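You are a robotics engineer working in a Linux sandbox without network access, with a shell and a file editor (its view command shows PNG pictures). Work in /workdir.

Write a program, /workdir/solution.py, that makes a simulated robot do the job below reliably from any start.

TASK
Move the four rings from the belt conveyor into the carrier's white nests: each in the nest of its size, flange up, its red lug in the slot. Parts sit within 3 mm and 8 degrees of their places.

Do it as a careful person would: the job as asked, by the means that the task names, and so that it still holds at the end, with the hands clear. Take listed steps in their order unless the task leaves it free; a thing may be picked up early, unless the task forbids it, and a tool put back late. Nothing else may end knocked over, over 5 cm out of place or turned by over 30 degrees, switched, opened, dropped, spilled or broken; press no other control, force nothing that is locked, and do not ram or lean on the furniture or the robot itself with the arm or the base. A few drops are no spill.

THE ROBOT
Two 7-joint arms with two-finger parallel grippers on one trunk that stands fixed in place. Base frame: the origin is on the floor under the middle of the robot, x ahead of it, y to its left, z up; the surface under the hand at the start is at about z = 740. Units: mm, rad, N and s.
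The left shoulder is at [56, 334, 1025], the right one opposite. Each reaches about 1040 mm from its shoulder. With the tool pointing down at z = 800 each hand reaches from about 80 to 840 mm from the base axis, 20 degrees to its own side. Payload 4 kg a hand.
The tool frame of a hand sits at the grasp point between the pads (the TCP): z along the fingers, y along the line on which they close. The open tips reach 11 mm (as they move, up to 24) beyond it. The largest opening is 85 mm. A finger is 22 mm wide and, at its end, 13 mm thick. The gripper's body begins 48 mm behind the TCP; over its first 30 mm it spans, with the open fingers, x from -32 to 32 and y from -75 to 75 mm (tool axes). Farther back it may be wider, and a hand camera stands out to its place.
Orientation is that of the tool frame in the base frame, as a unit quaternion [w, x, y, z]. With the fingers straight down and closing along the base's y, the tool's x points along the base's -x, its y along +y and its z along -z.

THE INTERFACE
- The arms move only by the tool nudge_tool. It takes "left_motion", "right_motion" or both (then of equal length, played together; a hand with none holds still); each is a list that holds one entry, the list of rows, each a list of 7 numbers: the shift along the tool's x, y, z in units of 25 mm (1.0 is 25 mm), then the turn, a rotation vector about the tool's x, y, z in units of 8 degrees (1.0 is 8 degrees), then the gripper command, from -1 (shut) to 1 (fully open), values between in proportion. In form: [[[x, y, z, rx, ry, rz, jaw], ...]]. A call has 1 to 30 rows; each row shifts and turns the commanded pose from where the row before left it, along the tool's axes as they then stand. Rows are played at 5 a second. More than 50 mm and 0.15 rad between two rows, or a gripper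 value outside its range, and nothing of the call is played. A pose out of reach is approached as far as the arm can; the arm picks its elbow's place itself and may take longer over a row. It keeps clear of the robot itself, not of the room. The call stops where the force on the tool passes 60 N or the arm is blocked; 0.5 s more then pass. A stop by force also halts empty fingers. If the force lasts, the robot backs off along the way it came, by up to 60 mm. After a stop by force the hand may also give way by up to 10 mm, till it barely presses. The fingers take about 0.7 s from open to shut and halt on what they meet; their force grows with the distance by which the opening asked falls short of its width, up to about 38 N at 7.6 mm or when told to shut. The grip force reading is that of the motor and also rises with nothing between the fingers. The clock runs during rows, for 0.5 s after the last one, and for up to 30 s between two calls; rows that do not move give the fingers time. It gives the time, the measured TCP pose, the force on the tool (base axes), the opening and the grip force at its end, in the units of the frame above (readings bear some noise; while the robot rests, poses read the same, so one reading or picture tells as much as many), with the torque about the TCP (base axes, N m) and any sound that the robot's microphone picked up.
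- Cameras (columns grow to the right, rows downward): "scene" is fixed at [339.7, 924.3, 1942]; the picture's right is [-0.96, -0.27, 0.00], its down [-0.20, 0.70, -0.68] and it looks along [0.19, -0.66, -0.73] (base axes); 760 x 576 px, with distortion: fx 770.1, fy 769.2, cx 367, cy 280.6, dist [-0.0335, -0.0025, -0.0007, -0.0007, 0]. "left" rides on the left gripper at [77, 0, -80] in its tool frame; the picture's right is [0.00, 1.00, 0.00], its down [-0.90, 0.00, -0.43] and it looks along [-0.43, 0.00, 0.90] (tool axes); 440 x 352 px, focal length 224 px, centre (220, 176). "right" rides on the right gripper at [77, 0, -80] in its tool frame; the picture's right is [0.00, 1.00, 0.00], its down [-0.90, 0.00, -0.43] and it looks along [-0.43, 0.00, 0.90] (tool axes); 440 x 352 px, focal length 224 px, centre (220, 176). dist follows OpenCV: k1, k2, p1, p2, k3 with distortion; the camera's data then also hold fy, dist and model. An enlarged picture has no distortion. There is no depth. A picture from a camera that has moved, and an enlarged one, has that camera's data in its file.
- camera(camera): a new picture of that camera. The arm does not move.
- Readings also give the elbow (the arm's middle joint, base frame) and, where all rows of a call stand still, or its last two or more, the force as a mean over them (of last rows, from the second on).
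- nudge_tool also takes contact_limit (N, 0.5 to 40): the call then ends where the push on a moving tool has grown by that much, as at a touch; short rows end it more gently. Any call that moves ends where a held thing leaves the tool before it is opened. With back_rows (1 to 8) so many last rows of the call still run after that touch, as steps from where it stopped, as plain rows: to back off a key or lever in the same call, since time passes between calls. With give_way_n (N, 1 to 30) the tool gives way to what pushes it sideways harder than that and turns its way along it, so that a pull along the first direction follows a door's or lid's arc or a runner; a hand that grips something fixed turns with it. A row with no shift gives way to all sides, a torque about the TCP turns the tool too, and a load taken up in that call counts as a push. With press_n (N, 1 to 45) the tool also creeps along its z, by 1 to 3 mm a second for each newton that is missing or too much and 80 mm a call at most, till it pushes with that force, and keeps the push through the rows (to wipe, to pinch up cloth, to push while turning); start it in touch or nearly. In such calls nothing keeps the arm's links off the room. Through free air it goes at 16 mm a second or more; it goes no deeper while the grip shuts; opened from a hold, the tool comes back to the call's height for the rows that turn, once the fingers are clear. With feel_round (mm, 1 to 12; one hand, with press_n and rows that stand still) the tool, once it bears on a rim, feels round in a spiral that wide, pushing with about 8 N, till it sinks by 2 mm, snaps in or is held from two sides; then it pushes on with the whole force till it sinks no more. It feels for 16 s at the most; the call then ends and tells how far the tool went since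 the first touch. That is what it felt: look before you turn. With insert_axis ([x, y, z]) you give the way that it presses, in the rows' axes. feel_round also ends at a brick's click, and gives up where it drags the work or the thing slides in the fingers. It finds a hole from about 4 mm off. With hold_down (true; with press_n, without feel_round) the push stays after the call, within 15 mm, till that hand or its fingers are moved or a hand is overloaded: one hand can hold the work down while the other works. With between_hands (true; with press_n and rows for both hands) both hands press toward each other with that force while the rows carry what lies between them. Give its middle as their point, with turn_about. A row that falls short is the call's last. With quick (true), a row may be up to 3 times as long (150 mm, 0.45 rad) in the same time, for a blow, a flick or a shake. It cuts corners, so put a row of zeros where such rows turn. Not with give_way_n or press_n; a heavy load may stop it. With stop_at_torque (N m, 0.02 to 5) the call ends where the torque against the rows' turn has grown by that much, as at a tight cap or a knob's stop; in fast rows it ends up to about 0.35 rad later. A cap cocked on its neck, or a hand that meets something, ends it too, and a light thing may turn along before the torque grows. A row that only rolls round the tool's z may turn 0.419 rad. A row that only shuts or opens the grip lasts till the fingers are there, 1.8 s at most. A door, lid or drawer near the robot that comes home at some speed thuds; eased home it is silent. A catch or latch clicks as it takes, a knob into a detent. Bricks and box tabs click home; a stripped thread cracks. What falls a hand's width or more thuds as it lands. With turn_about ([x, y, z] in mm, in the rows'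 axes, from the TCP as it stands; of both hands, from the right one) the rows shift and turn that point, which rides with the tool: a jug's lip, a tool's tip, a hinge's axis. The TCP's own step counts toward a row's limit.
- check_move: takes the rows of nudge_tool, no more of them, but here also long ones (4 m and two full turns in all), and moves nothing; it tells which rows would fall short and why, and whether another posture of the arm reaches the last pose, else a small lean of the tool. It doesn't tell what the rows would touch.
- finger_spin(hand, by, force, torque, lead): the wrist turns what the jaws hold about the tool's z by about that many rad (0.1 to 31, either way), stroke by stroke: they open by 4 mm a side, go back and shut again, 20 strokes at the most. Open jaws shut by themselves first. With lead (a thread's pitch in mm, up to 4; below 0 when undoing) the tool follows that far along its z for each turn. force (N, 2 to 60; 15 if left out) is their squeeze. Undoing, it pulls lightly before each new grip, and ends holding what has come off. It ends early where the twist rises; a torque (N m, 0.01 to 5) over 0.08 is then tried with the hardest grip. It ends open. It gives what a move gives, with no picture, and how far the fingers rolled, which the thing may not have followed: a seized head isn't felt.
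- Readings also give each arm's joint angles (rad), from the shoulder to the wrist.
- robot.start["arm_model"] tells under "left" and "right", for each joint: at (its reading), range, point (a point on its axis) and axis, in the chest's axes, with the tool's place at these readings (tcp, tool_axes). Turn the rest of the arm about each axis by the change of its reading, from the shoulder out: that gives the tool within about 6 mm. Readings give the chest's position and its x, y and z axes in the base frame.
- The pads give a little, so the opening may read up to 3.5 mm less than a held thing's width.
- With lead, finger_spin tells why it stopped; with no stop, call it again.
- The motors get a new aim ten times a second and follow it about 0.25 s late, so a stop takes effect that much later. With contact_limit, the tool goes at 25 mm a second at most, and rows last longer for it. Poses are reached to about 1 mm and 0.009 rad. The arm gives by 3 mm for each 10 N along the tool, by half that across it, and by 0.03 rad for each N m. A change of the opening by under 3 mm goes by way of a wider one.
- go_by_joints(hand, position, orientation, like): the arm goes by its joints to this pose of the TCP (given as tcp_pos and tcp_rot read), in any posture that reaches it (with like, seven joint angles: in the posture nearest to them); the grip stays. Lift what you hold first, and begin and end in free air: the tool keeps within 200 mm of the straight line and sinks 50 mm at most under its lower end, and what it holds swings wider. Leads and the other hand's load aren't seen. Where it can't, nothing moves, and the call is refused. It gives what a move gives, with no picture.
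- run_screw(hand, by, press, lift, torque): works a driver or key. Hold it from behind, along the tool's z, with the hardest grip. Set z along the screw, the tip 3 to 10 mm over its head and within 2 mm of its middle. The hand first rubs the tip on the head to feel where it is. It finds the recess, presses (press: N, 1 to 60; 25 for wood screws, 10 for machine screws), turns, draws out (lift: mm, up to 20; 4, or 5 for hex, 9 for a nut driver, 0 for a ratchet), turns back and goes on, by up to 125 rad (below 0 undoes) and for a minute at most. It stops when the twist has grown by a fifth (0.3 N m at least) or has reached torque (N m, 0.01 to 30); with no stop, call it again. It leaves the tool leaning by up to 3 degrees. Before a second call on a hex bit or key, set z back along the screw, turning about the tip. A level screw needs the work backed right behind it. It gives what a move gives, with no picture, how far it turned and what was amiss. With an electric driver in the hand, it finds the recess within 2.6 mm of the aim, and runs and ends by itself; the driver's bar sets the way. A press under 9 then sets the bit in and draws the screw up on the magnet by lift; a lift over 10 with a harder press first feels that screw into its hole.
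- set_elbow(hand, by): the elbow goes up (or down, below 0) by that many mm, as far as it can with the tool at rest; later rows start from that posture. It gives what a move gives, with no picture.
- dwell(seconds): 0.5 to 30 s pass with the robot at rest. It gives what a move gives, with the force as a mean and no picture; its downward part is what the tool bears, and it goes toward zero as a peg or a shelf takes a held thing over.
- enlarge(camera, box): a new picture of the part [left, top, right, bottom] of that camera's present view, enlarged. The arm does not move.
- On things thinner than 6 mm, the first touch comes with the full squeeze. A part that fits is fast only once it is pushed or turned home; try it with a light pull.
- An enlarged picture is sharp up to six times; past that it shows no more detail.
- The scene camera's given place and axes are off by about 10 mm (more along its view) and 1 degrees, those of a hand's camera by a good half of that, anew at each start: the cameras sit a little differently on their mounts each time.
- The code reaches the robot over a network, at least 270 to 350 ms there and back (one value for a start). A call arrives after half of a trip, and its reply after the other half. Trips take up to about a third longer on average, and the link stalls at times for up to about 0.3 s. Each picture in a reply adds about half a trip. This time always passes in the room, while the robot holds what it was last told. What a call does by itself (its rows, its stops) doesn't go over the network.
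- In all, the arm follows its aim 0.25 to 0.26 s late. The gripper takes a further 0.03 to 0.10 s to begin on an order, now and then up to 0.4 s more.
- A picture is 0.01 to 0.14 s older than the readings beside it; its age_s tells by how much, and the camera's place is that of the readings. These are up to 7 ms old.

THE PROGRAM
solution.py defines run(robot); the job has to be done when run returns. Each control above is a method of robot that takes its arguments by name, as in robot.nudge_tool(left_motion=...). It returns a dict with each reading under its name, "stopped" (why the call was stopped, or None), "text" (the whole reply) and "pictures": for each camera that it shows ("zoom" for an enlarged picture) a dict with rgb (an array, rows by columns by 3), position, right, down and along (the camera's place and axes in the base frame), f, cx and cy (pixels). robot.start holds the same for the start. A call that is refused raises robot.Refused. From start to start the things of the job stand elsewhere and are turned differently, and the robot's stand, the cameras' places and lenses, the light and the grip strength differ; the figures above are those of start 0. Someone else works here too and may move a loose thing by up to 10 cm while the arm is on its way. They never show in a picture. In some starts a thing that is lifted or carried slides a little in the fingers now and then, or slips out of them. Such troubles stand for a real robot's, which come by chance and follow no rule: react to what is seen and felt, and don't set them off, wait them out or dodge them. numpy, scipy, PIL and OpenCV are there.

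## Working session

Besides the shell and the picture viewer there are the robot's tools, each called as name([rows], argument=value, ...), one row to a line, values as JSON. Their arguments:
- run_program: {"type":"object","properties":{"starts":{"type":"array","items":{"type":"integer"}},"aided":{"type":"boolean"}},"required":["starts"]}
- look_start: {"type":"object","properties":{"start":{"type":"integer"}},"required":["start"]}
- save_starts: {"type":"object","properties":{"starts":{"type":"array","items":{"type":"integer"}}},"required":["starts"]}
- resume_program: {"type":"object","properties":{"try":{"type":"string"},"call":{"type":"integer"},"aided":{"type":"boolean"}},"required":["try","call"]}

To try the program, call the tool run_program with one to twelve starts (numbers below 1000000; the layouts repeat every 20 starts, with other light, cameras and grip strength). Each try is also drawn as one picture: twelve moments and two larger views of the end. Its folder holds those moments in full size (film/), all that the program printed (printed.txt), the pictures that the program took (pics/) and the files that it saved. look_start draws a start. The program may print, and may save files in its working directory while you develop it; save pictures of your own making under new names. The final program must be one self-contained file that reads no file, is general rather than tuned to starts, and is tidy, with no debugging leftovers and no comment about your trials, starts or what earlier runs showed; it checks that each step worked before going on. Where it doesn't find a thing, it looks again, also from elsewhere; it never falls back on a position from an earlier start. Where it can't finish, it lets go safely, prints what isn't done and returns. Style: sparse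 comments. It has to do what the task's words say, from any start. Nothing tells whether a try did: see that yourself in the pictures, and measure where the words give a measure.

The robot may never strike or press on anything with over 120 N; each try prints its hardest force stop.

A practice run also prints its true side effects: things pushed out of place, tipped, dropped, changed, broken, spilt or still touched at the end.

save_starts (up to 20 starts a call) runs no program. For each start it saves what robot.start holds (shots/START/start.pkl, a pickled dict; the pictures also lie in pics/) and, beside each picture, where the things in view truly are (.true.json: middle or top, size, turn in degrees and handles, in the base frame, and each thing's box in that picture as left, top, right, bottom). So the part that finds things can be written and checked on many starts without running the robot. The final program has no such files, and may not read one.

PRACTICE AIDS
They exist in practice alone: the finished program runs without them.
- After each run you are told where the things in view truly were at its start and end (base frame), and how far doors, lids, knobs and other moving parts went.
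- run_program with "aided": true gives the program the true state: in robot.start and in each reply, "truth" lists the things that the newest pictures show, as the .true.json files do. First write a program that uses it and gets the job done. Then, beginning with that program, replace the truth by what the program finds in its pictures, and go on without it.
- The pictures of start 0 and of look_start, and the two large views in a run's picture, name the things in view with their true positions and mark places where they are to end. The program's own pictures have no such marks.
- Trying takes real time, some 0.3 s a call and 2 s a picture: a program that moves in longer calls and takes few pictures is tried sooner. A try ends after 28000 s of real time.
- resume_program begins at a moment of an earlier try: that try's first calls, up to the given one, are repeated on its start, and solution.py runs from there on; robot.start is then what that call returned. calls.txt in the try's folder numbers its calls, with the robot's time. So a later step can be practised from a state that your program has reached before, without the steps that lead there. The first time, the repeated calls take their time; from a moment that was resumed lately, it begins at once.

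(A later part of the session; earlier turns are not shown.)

```bash
cd /workdir/dev; ls; cat build.sh; wc -l p1_vision.py p2_arm.py p3_job.py harness.py; cat p1_vision.py
```

```text
ba0.py
ba1.py
ba2.py
build.sh
core.py
dbg.py
explore_head.py
fallen_data.py
harness.py
old
p1_vision.py
p2_arm.py
p3_job.py
probe.py
rect.py
t1.py
t_loc.py
t_plan.py
t_scan.py
t_start.py
#!/bin/bash
cd /workdir/dev; cat p1_vision.py p2_arm.py p3_job.py > core.py
if [ "$1" = final ]; then cp core.py ../solution.py; else cat core.py harness.py > ../solution.py; fi
python3 -m pyflakes core.py 2>/dev/null; python3 -c "import core"
  578 p1_vision.py
  289 p2_arm.py
  470 p3_job.py
   71 harness.py
 1408 total
"""Load the four lugged rings from the belt conveyor into the carrier's nests.

Parts are found by fitting edge models to the hand cameras' pictures. Poses are 4 x 4 matrices
in the base frame (mm). A ring's or a nest's frame has its origin in the middle of the top face,
z up and x toward the lug or the slot. Sizes are numbered 0 (smallest) to 3.
"""
import functools
import itertools
from collections import namedtuple

import cv2
import numpy as np
from numpy.lib.stride_tricks import sliding_window_view
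from scipy.ndimage import map_coordinates, maximum_filter
from scipy.optimize import least_squares
from scipy.spatial.transform import Rotation

NAMES = ("smallest", "small", "large", "largest")
TABLE = 740.0
BELT = TABLE + 60.0
PLATE = TABLE + 12.0
NEST_HEIGHT = 10.5
NEST_TOP = PLATE + NEST_HEIGHT
RING_HEIGHT = 34.0
FLANGE = 4.0
DEG = np.pi / 180

Fit = namedtuple("Fit", "pose quality points pixels normals")


# ---------------------------------------------------------------- poses

def shift(x=0.0, y=0.0, z=0.0):
    pose = np.eye(4)
    pose[:3, 3] = x, y, z
    return pose


def turn(x=0.0, y=0.0, z=0.0):
    pose = np.eye(4)
    pose[:3, :3] = Rotation.from_rotvec([x, y, z]).as_matrix()
    return pose


def step_pose(step):
    return shift(*step[:3]) @ turn(*step[3:])


def step_between(a, b):
    change = inv(a) @ b
    return np.r_[change[:3, 3], Rotation.from_matrix(change[:3, :3]).as_rotvec()]


def inv(pose):
    return np.linalg.inv(pose)


def apply(pose, points):
    return np.asarray(points) @ pose[:3, :3].T + pose[:3, 3]


def apply_each(poses, points):
    return points @ np.swapaxes(poses[:, :3, :3], 1, 2) + poses[:, None, :3, 3]


def upright(x, y, z, yaw):
    return shift(x, y, z) @ turn(z=yaw)


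def yaw_of(pose):
    return np.arctan2(pose[..., 1, 0] - pose[..., 0, 1], pose[..., 0, 0] + pose[..., 1, 1])


def tilt_of(pose):
    return np.arccos(np.clip(pose[..., 2, 2], -1, 1))


def wrap(angle):
    return (angle + np.pi) % (2 * np.pi) - np.pi


def at_height(pose, z):
    return shift(z=z - pose[2, 3]) @ pose


def apart(a, b):
    return np.linalg.norm(a[..., :2, 3] - b[..., :2, 3], axis=-1)


def angle_between(a, b):
    return np.arccos(np.clip(((a[..., :3, :3] * b[..., :3, :3]).sum((-1, -2)) - 1) / 2, -1, 1))


def unit(vectors):
    return vectors / (np.linalg.norm(vectors, axis=-1, keepdims=True) + 1e-9)


def corners(xs, ys, zs):
    return np.array(list(itertools.product(xs, ys, zs)), float)


DOWN = turn(x=np.pi)
MOUNT = shift(77, 0, -80) @ turn(y=-25.5 * DEG) @ turn(z=np.pi / 2)


def tip_reach(width):
    """How far the finger tips stand beyond the TCP at this opening."""
    return 57.15 * np.sqrt(1 - (width / 114.3 - 0.11) ** 2) - 33.2


# ---------------------------------------------------------------- edge models

class Shape:
    def __init__(self):
        self.points, self.tangents = np.zeros((0, 3)), np.zeros((0, 3))

    def add(self, points, tangents):
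        self.points = np.vstack([self.points, points])
        self.tangents = np.vstack([self.tangents, tangents])

    def add_circle(self, radius, z, gap, count=48):
        edge = np.arcsin(gap / radius)
        a = np.linspace(edge, 2 * np.pi - edge, count)
        self.add(np.c_[radius * np.cos(a), radius * np.sin(a), np.full(count, z)],
                 np.c_[-np.sin(a), np.cos(a), np.zeros(count)])

    def add_line(self, a, b, count=5):
        a, b = np.array(a, float), np.array(b, float)
        self.add(a + np.outer(np.linspace(0.2, 0.8, count), b - a),
                 np.tile((b - a) / np.linalg.norm(b - a), (count, 1)))

    def outline(self, eye):
        return self.points, self.tangents

    def edges(self, eye, part=None):
        """The edge points that the shape itself doesn't hide from eye, with their tangents."""
        points, tangents = part or self.outline(eye)
        rays = eye - points
        rays /= np.linalg.norm(rays, axis=1)[:, None]
        along = np.r_[0.4, 0.8, 1.3, 2:66:1.5]
        seen = ~self.inside(points[:, None] + rays[:, None] * along[:, None]).any(1)
        return points[seen], tangents[seen]


class Nest(Shape):
    def __init__(self, size):
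        super().__init__()
        self.bore, self.radius, self.slot, self.chamfer = 16.5 + 3 * size, 24.6 + 3 * size, 4.0, 1.0
        for radius, z in ((self.radius, 0), (self.bore, -self.chamfer)):
            self.add_circle(radius, z, 6.5)
            self.add_circle(radius, -NEST_HEIGHT, 6.5, 32)
        for y, z in itertools.product((-self.slot, self.slot), (-self.chamfer, -NEST_HEIGHT)):
            self.add_line((self.bore, y, z), (self.radius - 0.5, y, z), 6)

    def inside(self, q):
        x, y, z = np.moveaxis(q, -1, 0)
        r, cut = np.hypot(x, y), np.maximum(0, z + self.chamfer) + 0.15
        wall = (r < self.radius - 0.15) & (r > self.bore + cut) & (z < -0.15)
        return wall & ~((x > 0) & (abs(y) < self.slot + cut))


class Ring(Shape):
    def __init__(self, size, lugged=True):
        super().__init__()
        self.bore, self.body, self.radius = 10.0 + 3 * size, 16.0 + 3 * size, 19.0 + 3 * size
        self.lug, self.lug_half = (self.radius + 2.75) * lugged, 3.45
        self.cap = np.array([self.radius - 0.4, 0, -0.8])
        foot, cap_end, gap = 0.5 - RING_HEIGHT, self.radius - 3.85, 5 if lugged else 1
        self.add_circle(self.radius - 0.1, -0.2, gap)
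        self.add_circle(self.bore + 0.1, 0, 1, 36)
        self.face = self.points, self.tangents
        self.add_circle(self.radius, -FLANGE, gap, 40)
        self.add_circle(self.body, foot, gap)
        self.add_circle(self.bore, foot, 1, 30)
        plain = len(self.points)
        if lugged:
            for side in (-1, 1):
                self.add_line((self.lug, side * self.lug_half, 0), (self.lug, side * self.lug_half, foot - 4), 10)
                self.add_line((cap_end, side * 3.35, 0.1), (self.lug, side * 3.35, 0.1))
                self.add_line((self.body, side * self.lug_half, foot), (self.lug, side * self.lug_half, foot), 3)
            for x, z in ((self.lug, foot), (cap_end, 0.1)):
                self.add_line((x, -self.lug_half, z), (x, self.lug_half, z), 6)
        self.rib = self.points[plain:], self.tangents[plain:]

    def outline(self, eye):
        distance = np.hypot(eye[0], eye[1])
        if distance < self.radius + 10:
            return self.points, self.tangents
        r = np.tile(np.r_[np.full(10, self.body), self.radius, self.radius], 2)
        z = np.tile(np.r_[np.linspace(-31, -7, 10), -2.8, -1.2], 2)
        a = np.arctan2(eye[1], eye[0]) + np.repeat([-1, 1], 12) * np.arccos(r / distance)
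        limbs = np.c_[r * np.cos(a), r * np.sin(a), z]
        return np.vstack([self.points, limbs]), np.vstack([self.tangents, np.tile([0, 0, 1], (24, 1))])

    def inside(self, q):
        x, y, z = np.moveaxis(q, -1, 0)
        r = np.hypot(x, y)
        lug = (x > 0) & (x < self.lug - 0.15) & (abs(y) < self.lug_half - 0.2)
        flange = (r < self.radius - 0.25) & (z > 0.15 - FLANGE)
        solid = (r < self.body - 0.15) | flange | lug
        return solid & (r > self.bore + 0.25) & (z < -0.15) & (z > 0.65 - RING_HEIGHT)


NESTS = [Nest(size) for size in range(4)]
RINGS = [Ring(size) for size in range(4)]
BUSHES = [Ring(size, lugged=False) for size in range(4)]
MIDDLE = np.array([0, 0, -RING_HEIGHT / 2])


# ---------------------------------------------------------------- pictures

class View:
    """A hand camera's picture with the camera's pose; what the fingers cover is masked."""

    def __init__(self, picture, tool, mount, width):
        self.rgb = np.asarray(picture["rgb"], np.float32)
        self.f, self.centre = picture["f"], np.array([picture["cx"], picture["cy"]]) - 0.5
        self.tool, self.pose = tool, tool @ mount
        self.eye = self.pose[:3, 3]
        self.tensors = {}
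        self.mask = np.zeros(self.rgb.shape[:2], np.uint8)
        self.explained = self.mask.copy()
        tip, half = tip_reach(width), width / 2 + 0.5
        for side in (-1, 1):
            self.cover(apply(tool, corners((-12, 12), (side * half, side * (half + 15)), (tip + 1, tip - 40))))
            self.cover(apply(tool, corners((-17, 17), (side * half, side * 75), (tip - 40, -75))))

    def cover(self, points):
        hull = cv2.convexHull(np.round(self.project(points)).astype(np.int32))
        cv2.fillConvexPoly(self.mask, hull, 1)

    def explain(self, shape, pose):
        """Mark the edges of a known thing, so that a search passes over them."""
        radius = int(np.ceil(2.2 * self.scale(pose[:3, 3])))
        for pixel in self.project(apply(pose, shape.edges(apply(inv(pose), self.eye))[0])):
            cv2.circle(self.explained, tuple(np.round(pixel).astype(int).tolist()), radius, 1, -1)

    def project(self, points, camera=None):
        local = apply(inv(self.pose if camera is None else camera), points)
        return self.f * local[..., :2] / np.maximum(local[..., 2:], 1.0) + self.centre

    def ray(self, pixel):
        ray = self.pose[:3, :3] @ np.r_[(pixel - self.centre) / self.f, 1]
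        return ray / np.linalg.norm(ray)

    def point_at(self, pixel, z):
        ray = self.ray(pixel)
        return self.eye + ray * (z - self.eye[2]) / min(ray[2], -1e-3)

    def scale(self, point):
        """Pixels per mm at this point."""
        return self.f / max((point - self.eye) @ self.pose[:3, 2], 20.0)

    def shows(self, pixels):
        rows, columns = self.mask.shape
        u, v = np.round(pixels[..., 0]).astype(int), np.round(pixels[..., 1]).astype(int)
        within = (u > 1) & (u < columns - 2) & (v > 1) & (v < rows - 2)
        return within & (self.mask[np.clip(v, 0, rows - 1), np.clip(u, 0, columns - 1)] == 0)

    @staticmethod
    def sample(image, pixels):
        return map_coordinates(image, [pixels[..., 1], pixels[..., 0]], order=1, mode="nearest")

    def edge_strength(self, pixels, normals, blur):
        """The colour gradient along the normals, less its part across them."""
        blur = round(2 * max(blur, 1.0)) / 2
        if blur not in self.tensors:
            smooth = cv2.GaussianBlur(self.rgb, (0, 0), 0.8 * blur)
            gx, gy = (cv2.Sobel(smooth, -1, i, 1 - i) * blur / 8 for i in (1, 0))
            self.tensors[blur] = [(a * b).mean(2) for a, b in ((gx, gx), (gx, gy), (gy, gy))]
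        xx, xy, yy = (self.sample(t, pixels) for t in self.tensors[blur])
        along = xx * normals[..., 0] ** 2 + 2 * xy * normals[..., 0] * normals[..., 1] + yy * normals[..., 1] ** 2
        return np.sqrt(np.maximum(along - 3 * (xx + yy - along), 0))

    def trace(self, points, tangents):
        pixels = self.project(points)
        ahead = self.project(points + 0.1 * tangents) - pixels
        ahead /= np.linalg.norm(ahead, axis=-1, keepdims=True) + 1e-9
        return pixels, ahead[..., ::-1] * [-1, 1]

    def red_spots(self):
        """Middle pixel and area of each red patch."""
        red = self.rgb[..., 0]
        mask = (red - self.rgb[..., 1:].max(2)) / (red + 25) > 0.3
        _, _, stats, middles = cv2.connectedComponentsWithStats(mask.astype(np.uint8))
        return [(m, s[4]) for m, s in zip(middles[1:], stats[1:]) if s[4] >= 4]


def match_edges(view, pose, points, tangents, reach):
    """For each model point the picture's likeliest edge within reach pixels along its normal."""
    pixels, normals = view.trace(apply(pose, points), tangents @ pose[:3, :3].T)
    offsets = np.arange(-np.ceil(reach) - 1, np.ceil(reach) + 1.1, 0.5)
    profile = view.edge_strength(pixels[:, None] + normals[:, None] * offsets[:, None], normals[:, None], 1)
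    before, here, after = profile[:, :-2], profile[:, 1:-1], profile[:, 2:]
    peaks = (here >= before) & (here > after) & (here > 2.0)
    merit = peaks * np.sqrt(here) * np.exp(-(offsets[1:-1] / reach) ** 2)
    best = np.arange(len(points)), merit.argmax(1)
    wide = np.pad(profile, ((0, 0), (1, 1)), "edge")
    low, high = wide[:, :-4][best], wide[:, 4:][best]
    bend = np.minimum(low + high - 2 * here[best], -1e-6)
    offset = offsets[1:-1][best[1]] + np.clip(0.5 * (low - high) / bend, -0.5, 0.5)
    shown = view.shows(pixels)
    return pixels + normals * offset[:, None], normals, offset, peaks.any(1) & shown, shown


def fit_shape(view, shape, guess, spread, reach=2.5):
    """Refine a pose on the picture's edges. spread: the guess's uncertainty along and about its axes."""
    pose, scale, firm = guess, view.scale(guess[:3, 3]), 1 / np.asarray(spread, float) ** 2
    for span in np.array([1, 0.75, 0.5, 0.35, 0.25, 0.25]) * reach * scale:
        span = max(span, 1.3)
        points, tangents = shape.edges(apply(inv(pose), view.eye))
        pixels, normals, _, found, _ = match_edges(view, pose, points, tangents, span)
        if found.sum() < 25:
            return Fit(guess, 0.0, None, None, None)
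        points, pixels, normals = points[found], pixels[found], normals[found]
        for _ in range(4):
            relative = inv(view.pose) @ pose
            local = apply(relative, points)
            plane = local[:, :2] / local[:, 2:]
            error = ((view.f * plane + view.centre - pixels) * normals).sum(1)
            pull = (np.c_[normals, -(normals * plane).sum(1)] * view.f / local[:, 2:]) @ relative[:3, :3]
            jacobian = np.c_[pull, np.cross(points, pull)]
            weight = 1 / (1 + (error / (0.4 * span)) ** 2) / max(1, span / 2) ** 2
            normal = jacobian.T @ (jacobian * weight[:, None]) + np.diag(firm)
            gradient = jacobian.T @ (weight * error) + firm * step_between(guess, pose)
            pose = pose @ step_pose(-np.linalg.solve(normal, gradient))
    points, tangents = shape.edges(apply(inv(pose), view.eye))
    tolerance = max(0.7, 0.4 * scale)
    pixels, normals, offset, found, shown = match_edges(view, pose, points, tangents, 1.5 * tolerance)
    good = found & (abs(offset) < tolerance)
    quality = good.sum() / max(shown.sum(), 0.45 * len(points), 1)
    return Fit(pose, quality, points[good], pixels[good], normals[good])


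def best_fit(view, shape, guesses, spread, keep=3):
    """Rank many guesses by the edges under them and refine the best few."""
    guesses = np.asarray(guesses)
    blur = 0.8 * view.scale(guesses[0][:3, 3])

    def support(poses, points, tangents):
        rotations = np.swapaxes(poses[:, :3, :3], 1, 2)
        pixels, normals = view.trace(points @ rotations + poses[:, None, :3, 3], tangents @ rotations)
        strength = view.edge_strength(pixels, normals, blur) * view.shows(pixels)
        return (strength / (strength + 5)).mean(1)

    if len(guesses) > 8 * keep:
        points, tangents = shape.edges(apply(inv(guesses.mean(0)), view.eye)) \
            if np.linalg.det(guesses.mean(0)) > 0.7 else shape.face
        guesses = guesses[np.argsort(-support(guesses, points, tangents))[:8 * keep]]
    merit = [support(g[None], *shape.edges(apply(inv(g), view.eye)))[0] for g in guesses]
    fits = [fit_shape(view, shape, guesses[i], spread) for i in np.argsort(merit)[::-1][:keep]]
    return max(fits, key=lambda fit: fit.quality)


def spot_nests(view):
    """Empty nests in a wide picture, as {size: Fit}."""
    pitch = 1.5
    grid = np.stack(np.meshgrid(np.arange(150, 900, pitch), np.arange(-650, 650, pitch), [NEST_TOP],
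                                indexing="ij"), -1)[:, :, 0]
    pixels, grey = view.project(grid), view.rgb.min(2)
    plan = view.sample(grey, pixels)
    radius = pitch * np.hypot(*np.mgrid[-27:28, -27:28])
    angles = np.arange(0, 360, 3) * DEG
    found = []
    for size, nest in enumerate(NESTS):
        template = ((radius > nest.bore) & (radius < nest.radius)).astype(np.float32)
        score = np.pad(cv2.matchTemplate(plan, template, cv2.TM_CCOEFF_NORMED), 27) * view.shows(pixels)
        for i, j in np.argwhere((score == maximum_filter(score, 21)) & (score > 0.55)):
            rim = grid[i, j] + (nest.bore + 4) * np.c_[np.cos(angles), np.sin(angles), 0 * angles]
            rim = view.project(rim)
            level = view.sample(grey, rim)
            gap = np.where(view.shows(rim), np.roll(level, 1) + level + np.roll(level, -1), np.inf) / 3
            if np.median(level) < 110 or gap.min() > 0.75 * np.median(level):
                continue
            guess = upright(*grid[i, j], angles[gap.argmin()])
            fit = fit_shape(view, nest, guess, (5, 5, 3, 0.01, 0.01, 0.15))
            middle = view.sample(grey, view.project(fit.pose[None, :3, 3]))[0]
            if fit.quality > 0.6 and abs(fit.pose[2, 3] - NEST_TOP) < 14 and middle < 0.5 * np.median(level):
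                found.append((size, fit))
    return distinct(found, lambda fit: fit.quality - abs(fit.pose[2, 3] - NEST_TOP) / 100)


def distinct(found, merit):
    """The best fit for each size, no two of them in one place."""
    chosen = {}
    for size, fit in sorted(found, key=lambda item: -merit(item[1])):
        if size not in chosen and all(apart(fit.pose, other.pose) > 25 for other in chosen.values()):
            chosen[size] = fit
    return chosen


def on_cap(ring, orientations, places):
    """Ring poses, in every orientation, whose red cap lies at each of the places."""
    poses = np.repeat(np.asarray(orientations), len(places), 0)
    poses[:, :3, 3] = np.tile(places, (len(orientations), 1)) - poses[:, :3, :3] @ ring.cap
    return poses


YAWS = [turn(z=a * DEG) for a in range(0, 360, 4)]


def cap_spots(view):
    """Places that could be the red caps of rings standing on the belt."""
    caps = [(view.point_at(pixel, BELT + RING_HEIGHT - 0.8), area) for pixel, area in view.red_spots]
    return [cap for cap, area in caps if 12 < area / view.scale(cap) ** 2 < 130 and np.linalg.norm(cap - view.eye) < 450]


def spot_rings(view):
    """Rings that stand flange up on the belt, as {size: Fit}."""
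    top, found = BELT + RING_HEIGHT, []
    for cap, (size, ring) in itertools.product(cap_spots(view), enumerate(RINGS)):
        fit = best_fit(view, ring, on_cap(ring, YAWS, [cap]), (4, 4, 2, 0.015, 0.015, 0.15), 2)
        if fit.quality > 0.6 and abs(fit.pose[2, 3] - top) < 12:
            found.append((size, fit))
    return distinct(found, lambda fit: fit.quality - abs(fit.pose[2, 3] - top) / 100)


LOOSE = (8, 8, 8, 0.2, 0.2, 0.1)
PITCH = 1.5
RIM = 28
SLOPES = 16


@functools.lru_cache(maxsize=64)
def outlines(size, distance):
    """A ring's edges from every side: its attitudes, and each edge point's slope, row and column."""
    attitudes, marks = [], []
    for polar in np.arange(0, 181, 10) * DEG:
        tipped = turn(y=-polar) @ shift(*-MIDDLE)
        points, tangents = BUSHES[size].edges(apply(inv(tipped), [0, 0, distance]))
        ends = [apply(tipped, points + along * tangents) for along in (0, 1)]
        start, end = ((p[:, 0] + 1j * p[:, 1]) * distance / (distance - p[:, 2]) for p in ends)
        length = np.cumsum(abs(end - start))
        picked = np.searchsorted(length, (np.arange(72) + 0.5) / 72 * length[-1])
        picked = picked[np.argsort(abs(np.sin(np.angle(end - start)[picked])))]
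        for spin in np.linspace(0, 2 * np.pi, max(round(36 * np.sin(polar)), 1), endpoint=False):
            spots, slopes = start[picked] * np.exp(1j * spin) / PITCH, np.angle(end - start)[picked] + spin
            attitudes.append(turn(z=spin) @ tipped)
            marks.append([np.round(slopes / np.pi * SLOPES) % SLOPES, spots.imag + RIM, spots.real + RIM])
    return np.array(attitudes), np.moveaxis(np.clip(np.round(marks), 0, 2 * RIM).astype(int), 1, 0)


def scan(view, size, middle, span, keep=1):
    """The likeliest poses, in any attitude, of a ring within span of middle, as [(merit, pose)]."""
    sight = view.eye - middle
    distance = np.linalg.norm(sight)
    frame = shift(*middle) @ turn(z=np.arctan2(sight[1], sight[0])) @ turn(y=np.arccos(sight[2] / distance))
    half = round(span / PITCH)
    ticks = (np.arange(2 * (2 * (half + RIM) + 1)) - 2 * (half + RIM) - 0.5) * PITCH / 2
    pixels = view.project(apply(frame, np.stack([*np.meshgrid(ticks, ticks), np.zeros((len(ticks),) * 2)], -1)))
    scale = view.f / distance
    source = cv2.GaussianBlur(view.rgb, (0, 0), 0.35 * scale) if scale > 1.5 else view.rgb
    patch = cv2.remap(source, pixels.astype(np.float32), None, cv2.INTER_LINEAR, borderMode=cv2.BORDER_REPLICATE)
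    patch = cv2.GaussianBlur(patch, (0, 0), 0.8)
    field = ((cv2.Sobel(patch, -1, 0, 1) / 8 - 1j * cv2.Sobel(patch, -1, 1, 0) / 8) ** 2).mean(2)
    strength = np.sqrt(abs(field)) + 1e-3
    field *= view.shows(pixels) * (view.sample(view.explained, pixels) == 0) / (strength * (strength + 4))
    field = field.reshape(len(ticks) // 2, 2, -1, 2).mean((1, 3))
    maps = np.array([cv2.GaussianBlur((field * np.exp(-2j * np.pi * k / SLOPES)).real, (0, 0), 0.6)
                     for k in range(SLOPES)])
    windows = sliding_window_view((100 * maps).astype(np.int8), (2 * half + 1,) * 2, (1, 2))
    attitudes, marks = outlines(size, round(1.12 ** round(np.log(distance) / np.log(1.12))))
    thirds = windows[tuple(marks)].reshape(len(attitudes), 3, 24, -1).sum(2, dtype=np.int16)
    merit = (thirds.sum(1, dtype=np.int16) + 3 * thirds.min(1)) / np.float32(14400)
    found = []
    for i in np.argsort(-merit.max(1)):
        row, column = divmod(merit[i].argmax(), 2 * half + 1)
        pose = frame @ shift((column - half) * PITCH, (row - half) * PITCH) @ attitudes[i]
        if all(pose[:3, 2] @ other[:3, 2] < 0.95 or apart(pose, other) > 8 for _, other in found):
            found.append((merit[i].max(), pose))
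            if len(found) == keep:
                break
    return found


def cap_sign(view, ring, pose):
    """Near 1 if red shows where the cap would be, -1 if it ought to and doesn't, else 0."""
    cap = apply(pose, ring.cap)
    pixel, scale = view.project(cap), view.scale(cap)
    miss = min((np.linalg.norm(spot - pixel) / scale for spot, area in view.red_spots
                if 4 < area / scale ** 2 < 200), default=np.inf)
    if miss < 5:
        return 1 - miss / 8
    return -float(view.shows(pixel) and view.ray(pixel) @ pose[:3, 2] < -0.3)


def find_lug(view, ring, pose):
    """The pose, turned about the ring's axis till its lug lies on what the picture shows."""
    def evidence(turned):
        points, tangents = ring.edges(apply(inv(turned), view.eye), ring.rib)
        pixels, normals = view.trace(apply(turned, points), tangents @ turned[:3, :3].T)
        strength = view.edge_strength(pixels, normals, 0.6 * view.scale(pose[:3, 3]))[view.shows(pixels)]
        return (strength / (strength + 5) - 0.45).sum() / 10 + 2 * cap_sign(view, ring, turned)

    return max((pose @ yaw for yaw in YAWS), key=evidence)


def polish(view, shape, fit, tries):
    """Shake a fit and refine it again, to get it off neighbouring edges."""
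    chance = np.random.default_rng(0)
    for _ in range(tries):
        depth = chance.normal(0, 0.025) * (fit.pose[:3, 3] - view.eye)
        shaken = shift(*depth) @ fit.pose @ turn(*chance.normal(0, (0.13, 0.13, 0.03)))
        fit = max(fit, fit_shape(view, shape, shaken, LOOSE), key=lambda f: f.quality)
    return fit


def locate(view, size, middle, plausible, guess=None):
    """The best Fit of a ring in any plausible attitude near middle, or None."""
    def ranked(fits):
        return sorted((fit for fit in fits if plausible(fit.pose)), key=lambda fit: -fit.quality)

    ring, bush = RINGS[size], BUSHES[size]
    seeds = [pose for depth in (0.9, 1, 1.1)
             for _, pose in scan(view, size, view.eye + depth * (middle - view.eye), 15, 5)]
    rough = sorted((fit_shape(view, bush, pose, LOOSE, 3.5) for pose in seeds), key=lambda fit: -fit.quality)
    rivals = [fit for fit in rough if fit.pose[:3, 2] @ rough[0].pose[:3, 2] < 0.7]
    rough = {id(fit): fit for fit in rough[:1] + rivals[:1] + ranked(rough)[:1]}.values()
    seeds = [find_lug(view, ring, polish(view, bush, fit, 8).pose) for fit in rough]
    fits = [polish(view, ring, fit_shape(view, ring, seed, LOOSE), 6)
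            for seed in seeds + ([] if guess is None else [guess])]
    signs = [cap_sign(view, ring, fit.pose) for fit in fits]
    fits = ranked(fit._replace(quality=fit.quality + min(0.08 * sign, 0.3 * sign)) for fit, sign in zip(fits, signs))
    return fits[0] if fits else None


def level(view, size, pose):
    """The pose set square on a floor, if the picture bears that out."""
    ring, flipped = RINGS[size], DOWN if pose[2, 2] < 0 else np.eye(4)
    if tilt_of(pose @ flipped) > 7 * DEG:
        return pose
    best, needed = pose, fit_shape(view, ring, pose, LOOSE).quality - 0.08
    for floor in (TABLE, PLATE, NEST_TOP, BELT):
        z = floor + RING_HEIGHT * (pose[2, 2] > 0)
        if abs(z - pose[2, 3]) < 10:
            guess = upright(*view.point_at(view.project(pose[:3, 3]), z), yaw_of(pose @ flipped)) @ flipped
            fit = fit_shape(view, ring, guess, (3, 3, 0.05, 0.001, 0.001, 0.1))
            if fit.quality > needed:
                best, needed = upright(*fit.pose[:2, 3], z, yaw_of(fit.pose @ flipped)) @ flipped, fit.quality
    return best


def spot_belt(views, carrier):
    """The green belt that runs beside the carrier: its frame (y along it) and half its length."""
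    def greenness(frame, across, along):
        points = apply(frame, corners(across, along, [0])).reshape(len(across), len(along), 3)
        pixels = [view.project(points) for view in views]
        shown = np.array([view.shows(p) for view, p in zip(views, pixels)])
        levels = np.array([view.sample(green, p) for view, green, p in zip(views, greens, pixels)])
        return (levels * shown).sum(0) / np.maximum(shown.sum(0), 1)

    greens = [np.clip((v.rgb[..., 1] - v.rgb[..., ::2].max(2)) / (v.rgb[..., 1] + 15), 0, 0.2) for v in views]
    across, along = np.arange(50.0, 330), np.arange(-700.0, 700, 5)
    edges = np.r_[[-1] * 9, 0, 0, [1] * 9, np.zeros(52), [1] * 9, 0, 0, [-1] * 9] / 18
    found = []
    for angle in np.arange(-8, 8.1, 0.25) * DEG:
        frame = at_height(carrier, BELT) @ turn(z=angle)
        contrast = np.convolve(greenness(frame, across, along[::4]).sum(1) * 20, edges, "same")
        found.append((contrast.max(), frame @ shift(x=across[contrast.argmax()] - 0.5)))
    contrast, frame = max(found, key=lambda item: item[0])
    profile = greenness(frame, (-30, 0, 30, -42, 42), along)
    on_belt = along[np.convolve(profile[:3].max(0) - profile[3:].mean(0) > 0.06, np.ones(5), "same") > 3]
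    if contrast < 20 or len(on_belt) < 60:
        return None
    return frame @ shift(y=(on_belt[0] + on_belt[-1]) / 2), (on_belt[-1] - on_belt[0]) / 2


def spot_barrier(views, belt, rings):
    """How far along the belt the light barrier's red reflector stands, or None."""
    found = [(50, None)]
    for view in views:
        for pixel, area in view.red_spots:
            place = view.point_at(pixel, BELT + 16)
            x, y, _ = apply(inv(belt), place)
            if abs(abs(x) - 46) < 14 and all(np.linalg.norm(place - pose[:3, 3]) > 55 for pose in rings):
                found.append((area / view.scale(place) ** 2, y))
    return max(found, key=lambda item: item[0])[1]
```

```bash
cd /workdir/dev; cat p2_arm.py
```

```text
def calibrate(sightings, nests):
    """Adjust the camera's mount and the nests to edges seen from several turns of the wrist.

    sightings is a list of (view, {size: Fit}). Returns the mount's correction and the nests.
    """
    sizes = sorted({size for _, fits in sightings for size in fits})
    spread = np.r_[4, 4, 4, 0.008, 0.008, 0.008, np.tile([20, 20, 0.3], len(sizes)),
                   np.tile([0.9, 0.9, 0.9, 0.002, 0.002, 0.002], len(sightings))]

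    def unpack(x):
        x = x * spread
        moves = x[6:6 + 3 * len(sizes)].reshape(-1, 3)
        placed = {size: upright(*(nests[size][:2, 3] + move[:2]), NEST_TOP, yaw_of(nests[size]) + move[2])
                  for size, move in zip(sizes, moves)}
        return step_pose(x[:6]), placed, x[6 + 3 * len(sizes):].reshape(-1, 6)

    def errors(x):
        correction, placed, slips = unpack(x)
        out = [x]
        for (view, fits), slip in zip(sightings, slips):
            camera = view.tool @ step_pose(slip) @ inv(view.tool) @ view.pose @ correction
            for size, fit in fits.items():
                pixels = view.project(apply(placed[size], fit.points), camera)
                out.append(((pixels - fit.pixels) * fit.normals).sum(1) / 0.7)
        return np.concatenate(out)

    result = least_squares(errors, np.zeros(len(spread)))
    if np.sqrt(np.mean(result.fun ** 2)) > 0.8 or abs(result.x).max() > 4.5:
        return None
    return unpack(result.x)[:2]


# ---------------------------------------------------------------- arms

class Setback(Exception):
    """A step didn't work out."""


OPEN = 85.0
HEADROOM = BELT + RING_HEIGHT + 20

Posture = namedtuple("Posture", "spare twist bend roll")


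def heading(tool):
    return yaw_of(tool @ DOWN)


def lean_of(tool):
    return step_between(upright(*tool[:3, 3], heading(tool)) @ DOWN, tool)[3:]


def glide(a, b, pace, swing=None, via=()):
    """Tool poses from a to b, at most pace mm apart, turning by swing about the vertical."""
    swing = wrap(heading(b) - heading(a)) if swing is None else swing
    way, lean = np.array([a[:3, 3], *via, b[:3, 3]]), lean_of(a)
    run, change = np.r_[0, np.cumsum(np.linalg.norm(np.diff(way, axis=0), axis=1) + 1e-6)], lean_of(b) - lean
    count = int(np.ceil(max(run[-1] / pace, (abs(swing) + np.linalg.norm(change)) / 0.14, 1)))
    return [upright(*(np.interp(t * run[-1], run, w) for w in way.T), heading(a) + t * swing)
            @ DOWN @ turn(*(lean + t * change)) for t in np.arange(1, count + 1) / count]


@functools.lru_cache(maxsize=None)
def hand_points(*widths):
    """Points on the outside of the fingers, the hand, its camera and the wrist, in the tool frame."""
    points = [corners((-32, 0, 32), np.linspace(-75, 75, 7), [-48]),
              corners((60, 80, 100), (-16, 16), (-74, -112)), corners((-58,), (-20, 20), (-80, -125)),
              corners((55, 85), (-48, 0, 48), (-140,)), corners((-45, 0, 45), (-45, 45), (-130, -220, -310))]
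    for width, side in itertools.product(widths, (-1, 1)):
        half, tip = width / 2, tip_reach(width)
        points.append(corners(np.linspace(-11, 11, 5), side * (half + np.array([0, 6.5, 13])), [tip]))
        points.append(corners((-11, 0, 11), side * (half + np.array([0, 13])), (tip - 8, tip - 16)))
        points.append(corners((-13, 0, 13), [side * (half + 18)], [tip - 25]))
        points.append(corners((-17, 0, 17), [side * (half + 30)], [tip - 42]))
    return np.vstack(points)


class Arm:
    def __init__(self, robot, side):
        self.robot, self.side = robot, side
        model = robot.start["arm_model"][side]
        joints = np.array(model["point"])
        self.shoulder = joints[1] + robot.start["chest position"]
        self.upper, self.fore = np.linalg.norm(joints[3] - joints[1]), np.linalg.norm(joints[5] - joints[3])
        self.hand = np.linalg.norm(model["tcp"] - joints[5])
        self.roll_sense = -np.sign(np.dot(model["axis"][6], model["tool_axes"][2]))
        self.outward = np.sign(self.shoulder[1])
        self.lens, self.mount = robot.start["pictures"][side], MOUNT
        self.opening, self.parked = OPEN, False
        self.hold = None  # the tool's pose in the frame of the ring that it holds
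        self.pose = np.eye(4)
        self.read(robot.start, trust=1)

    def read(self, reply, trust):
        pose = shift(*reply[self.side + "_tcp_pos"])
        pose[:3, :3] = Rotation.from_quat(np.roll(reply[self.side + "_tcp_rot"], -1)).as_matrix()
        self.width = reply[self.side + "_width"]
        self.wrist_roll = self.roll_sense * reply[self.side + "_joint angles"][6]
        self.blend(pose, trust)

    def blend(self, reading, trust):
        """Readings are noisy, so they only pull at the reckoned pose, unless that is plainly off."""
        step = step_between(self.pose, reading)
        lost = np.linalg.norm(step[:3]) > 7 or np.linalg.norm(step[3:]) > 0.03
        self.pose = reading if lost else self.pose @ step_pose(trust * step)

    def posture(self, poses):
        """With the elbow up: the reach to spare and the wrist's three angles."""
        tool = poses[..., :3, 2]
        span = poses[..., :3, 3] - self.hand * tool - self.shoulder
        length, line = np.linalg.norm(span, axis=-1, keepdims=True), unit(span)
        up = unit([0, 0, 1] - line[..., 2:] * line)
        foot = (self.upper ** 2 - self.fore ** 2 + length ** 2) / (2 * length)
        forearm = unit(span - foot * line - np.sqrt(np.maximum(self.upper ** 2 - foot ** 2, 0)) * up)
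        side = np.cross(up, line)
        x, y, z = np.einsum("...i,...ij->j...", forearm, poses[..., :3, :3])
        return Posture(np.minimum(self.upper + self.fore - length, length - 265)[..., 0],
                       np.arctan2((tool * side).sum(-1), (tool * np.cross(side, forearm)).sum(-1)),
                       np.arccos(np.clip(z, -1, 1)), np.arctan2(y, x))

    def strain(self, poses):
        """A cost for each pose that grows toward the arm's limits and is inf beyond them."""
        spare, *angles = self.posture(poses)
        twist, bend, roll, lean = abs(np.array([*angles, np.pi - tilt_of(poses)])) / DEG
        over = np.maximum([(45 - spare) / 6, (roll - 135) / 8, (bend - 100) / 3, (25 - bend) / 3, (lean - 45) / 4], 0)
        fits = (spare > 12) & (twist < 115) & (bend > 8) & (bend < 114) & (roll < 162) & (lean < 73)
        return np.where(fits, over.sum(0) + lean / 6, np.inf)

    def swing(self, a, b, roll=0.0):
        """The turn from a to b that keeps the wrist's roll inside its range."""
        rolls = np.unwrap(self.posture(np.array([a] + glide(a, b, 60))).roll)
        end = roll + wrap(rolls[0] - roll) + rolls[-1] - rolls[0]
        return wrap(heading(b) - heading(a)) + wrap(end) - end

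    def rolled(self, place, roll):
        """The tool pointing down at place, with the wrist at this roll."""
        return upright(*place, np.arctan2(*(place - self.shoulder)[1::-1]) + roll) @ DOWN

    def rows(self, poses):
        steps = [step_between(a, b) for a, b in zip([self.pose] + poses, poses)]
        jaw = float(np.clip(2 * self.opening / OPEN - 1, -1, 1))
        return {self.side + "_motion": [[[*(s[:3] / 25).tolist(), *(s[3:] / (8 * DEG)).tolist(), jaw]
                                         for s in steps]]}

    def can_follow(self, poses):
        thinned = poses[::-1][::1 + len(poses) // 30][::-1]
        return "fall short" not in self.robot.check_move(**self.rows(thinned))["text"]

    def follow(self, poses, **options):
        """Move through the poses. Returns whether a touch ended the move."""
        self.parked, lags = False, 0
        while poses:
            part, poses = poses[:30], poses[30:]
            reply = self.robot.nudge_tool(**self.rows(part), **options)
            stopped, beyond = reply["stopped"] or "", any("out of reach" in key for key in reply)
            self.pose = part[-1]
            self.read(reply, trust=1 if stopped or beyond else 0.35)
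            if self.hold is not None and ("left the tool" in stopped or self.width < 20):
                self.hold = None
                raise Setback("it slipped out of the fingers")
            if stopped and "left the tool" not in stopped:
                if options:
                    return True
                raise Setback(f"the {self.side} hand met something")
            misses = [np.linalg.norm(step_between(self.pose, pose) * [1, 1, 1, 150, 150, 150]) for pose in part]
            if misses[-1] > 8:
                lags += 1
                if lags > 2:
                    raise Setback(f"the {self.side} hand doesn't get there")
                nearest = int(np.argmin(misses))
                poses = glide(self.pose, part[nearest], 15) + part[nearest + 1:] + poses
        return False

    def line(self, goal, pace=20.0, **options):
        return self.follow(glide(self.pose, goal, pace), **options)

    def travel(self, goal):
        """Go to goal with the empty hand, above all that stands on the belt and the carrier."""
        cruise = HEADROOM - min((hand_points(30.0) @ pose[2, :3]).min() for pose in (self.pose, goal))
        start, end = (at_height(pose, max(pose[2, 3], cruise)) for pose in (self.pose, goal))
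        poses = glide(self.pose, start, 25) if self.pose[2, 3] < cruise - 3 else []
        poses += glide(start, end, 40, self.swing(start, end, self.wrist_roll))
        self.follow(poses + (glide(end, goal, 20) if goal[2, 3] < cruise - 1 else []))

    def park(self):
        if not self.parked:
            self.travel(self.rolled(self.shoulder + [230, 270 * self.outward, -40], -0.5 * self.outward))
            self.parked = True

    def set_opening(self, opening):
        self.opening, self.hold = opening, None
        self.follow([self.pose] * 2)

    def view_of(self, picture):
        camera = shift(*picture["position"])
        axes = np.array([picture["right"], picture["down"], picture["along"]]).T
        camera[:3, :3] = Rotation.from_matrix(axes).as_matrix()
        self.blend(camera @ inv(MOUNT), 0.3)
        return View(picture, self.pose, self.mount, self.width)

    def look(self):
        return self.view_of(self.robot.camera(camera=self.side)["pictures"][self.side])

    def zoom(self, places, radius):
        """An enlarged view that holds a ball of this radius round each place."""
        local = apply(inv(self.pose @ self.mount), np.atleast_2d(places))
        depth = np.maximum(local[:, 2:], 40)
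        pixels = self.lens["f"] * local[:, :2] / depth + [self.lens["cx"], self.lens["cy"]]
        margin = self.lens["f"] * radius / depth * np.sqrt(1 + (local[:, :2] / depth) ** 2)
        low, high = (pixels - margin).min(0), (pixels + margin).max(0)
        frame = np.array(np.shape(self.lens["rgb"])[1::-1])
        half = frame * np.clip(((high - low) / frame).max(), 1 / 5, 1) / 2
        middle = np.clip((low + high) / 2, half, frame - half)
        box = [int(round(v)) for v in (*(middle - half), *(middle + half))]
        return self.view_of(self.robot.enlarge(camera=self.side, box=box)["pictures"]["zoom"])


# ---------------------------------------------------------------- grips and obstacles

Grip = namedtuple("Grip", "cost hold width opening")
Block = namedtuple("Block", "top half radius hole", defaults=((0, 0), 0, 0))


@functools.lru_cache(maxsize=None)
def grips_of(size):
    """Grips across the flange, across the foot and from end to end. hold: the tool in the ring's frame."""
    ring, grips = RINGS[size], []
    leans = [*range(-30, 31, 6), *range(42, 115, 12), *range(-42, -115, -12)]
    kinds = [(abs(lean) / 40, -FLANGE / 2, turn(y=lean * DEG), ring.radius) for lean in leans]
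    kinds += [(2, 2 - RING_HEIGHT, turn(y=lean * DEG), ring.body) for lean in range(72, 289, 12)]
    kinds += [(3, -RING_HEIGHT / 2, turn(x=side * np.pi / 2), RING_HEIGHT / 2) for side in (-1, 1)]
    for angle, (cost, z, attitude, half) in itertools.product(np.arange(-180, 180, 15) * DEG, kinds):
        across = abs(attitude[1, 1]) > 0.5
        lug = across * max(ring.lug * abs(np.sin(angle)) + ring.lug_half * abs(np.cos(angle)) - half, 0)
        cost += across * (3 * abs(np.sin(angle)) + 5 * (np.cos(angle) < 0) + 8 * (abs(np.sin(angle)) > 0.8))
        pivot = upright(0, 0, z, angle) @ DOWN @ attitude
        for depth, gap in itertools.product((17, 13, 8), (8, 4)):
            grips.append(Grip(cost + (17 - depth) * 0.8 + (8 - gap) / 2, pivot @ shift(z=depth - tip_reach(2 * half)),
                              2 * half, round(2 * (half + lug + gap))))
    return grips


@functools.lru_cache(maxsize=None)
def ring_points(size):
    """Points round a ring's body and flange and on its lug, in its frame."""
    ring, a = RINGS[size], np.arange(0, 360, 15) * DEG
    rims = [np.c_[r * np.cos(a), r * np.sin(a), np.full(len(a), z)] for r, z in (
        (ring.body, -RING_HEIGHT), (ring.body, -RING_HEIGHT / 2), (ring.radius, -FLANGE), (ring.radius, 0))]
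    return np.vstack(rims + [corners([ring.lug], (-ring.lug_half, ring.lug_half), (0, -RING_HEIGHT))])


def ring_blocks(size, pose):
    ring, points = RINGS[size], apply(pose, ring_points(size))
    if tilt_of(pose) < 5 * DEG:
        return [Block(pose, radius=ring.radius), Block(pose @ shift(x=ring.radius), (3.5, 3.5))]
    frame = upright(0, 0, points[:, 2].max(), np.arctan2(pose[1, 2], pose[0, 2]))
    low, high = (f(apply(inv(frame), points)[:, :2], axis=0) for f in (np.min, np.max))
    return [Block(frame @ shift(*(low + high) / 2), (high - low) / 2 - 8, 8)]


class Terrain:
    """What stands on the table, as upright boxes with rounded corners and perhaps a round hole."""

    def __init__(self, blocks):
        tops, self.half, self.radius, self.hole = map(np.array, zip(*blocks))
        self.middle, self.top = tops[:, 0, 3] + 1j * tops[:, 1, 3], tops[:, 2, 3]
        self.facing = np.exp(-1j * yaw_of(tops))

    def beside(self, points):
        """The level distance of each point from each block; below zero inside it."""
        local = (points[..., :1] + 1j * points[..., 1:2] - self.middle) * self.facing
        x, y = abs(local.real) - self.half[:, 0], abs(local.imag) - self.half[:, 1]
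        outside = np.hypot(np.maximum(x, 0), np.maximum(y, 0)) + np.minimum(np.maximum(x, y), 0) - self.radius
        return np.where(self.hole > 0, np.maximum(outside, self.hole - abs(local)), outside)

    def ground(self, points, margin=0.0):
        """The greatest height within margin of each point."""
        return np.where(self.beside(points) < margin, self.top, TABLE).max(-1)

    def clearance(self, points):
        gaps = np.hypot(np.maximum(self.beside(points), 0), np.maximum(points[..., 2:] - self.top, 0))
        return min(gaps.min(), points[..., 2].min() - TABLE)

    def bears(self, points, slack):
        """Whether a body with these points neither floats nor sinks in by more than slack."""
        return ((points[:, 2] - self.ground(points, -3)).min() > -slack
                and (points[:, 2] - self.ground(points, 4)).min() < slack)
```

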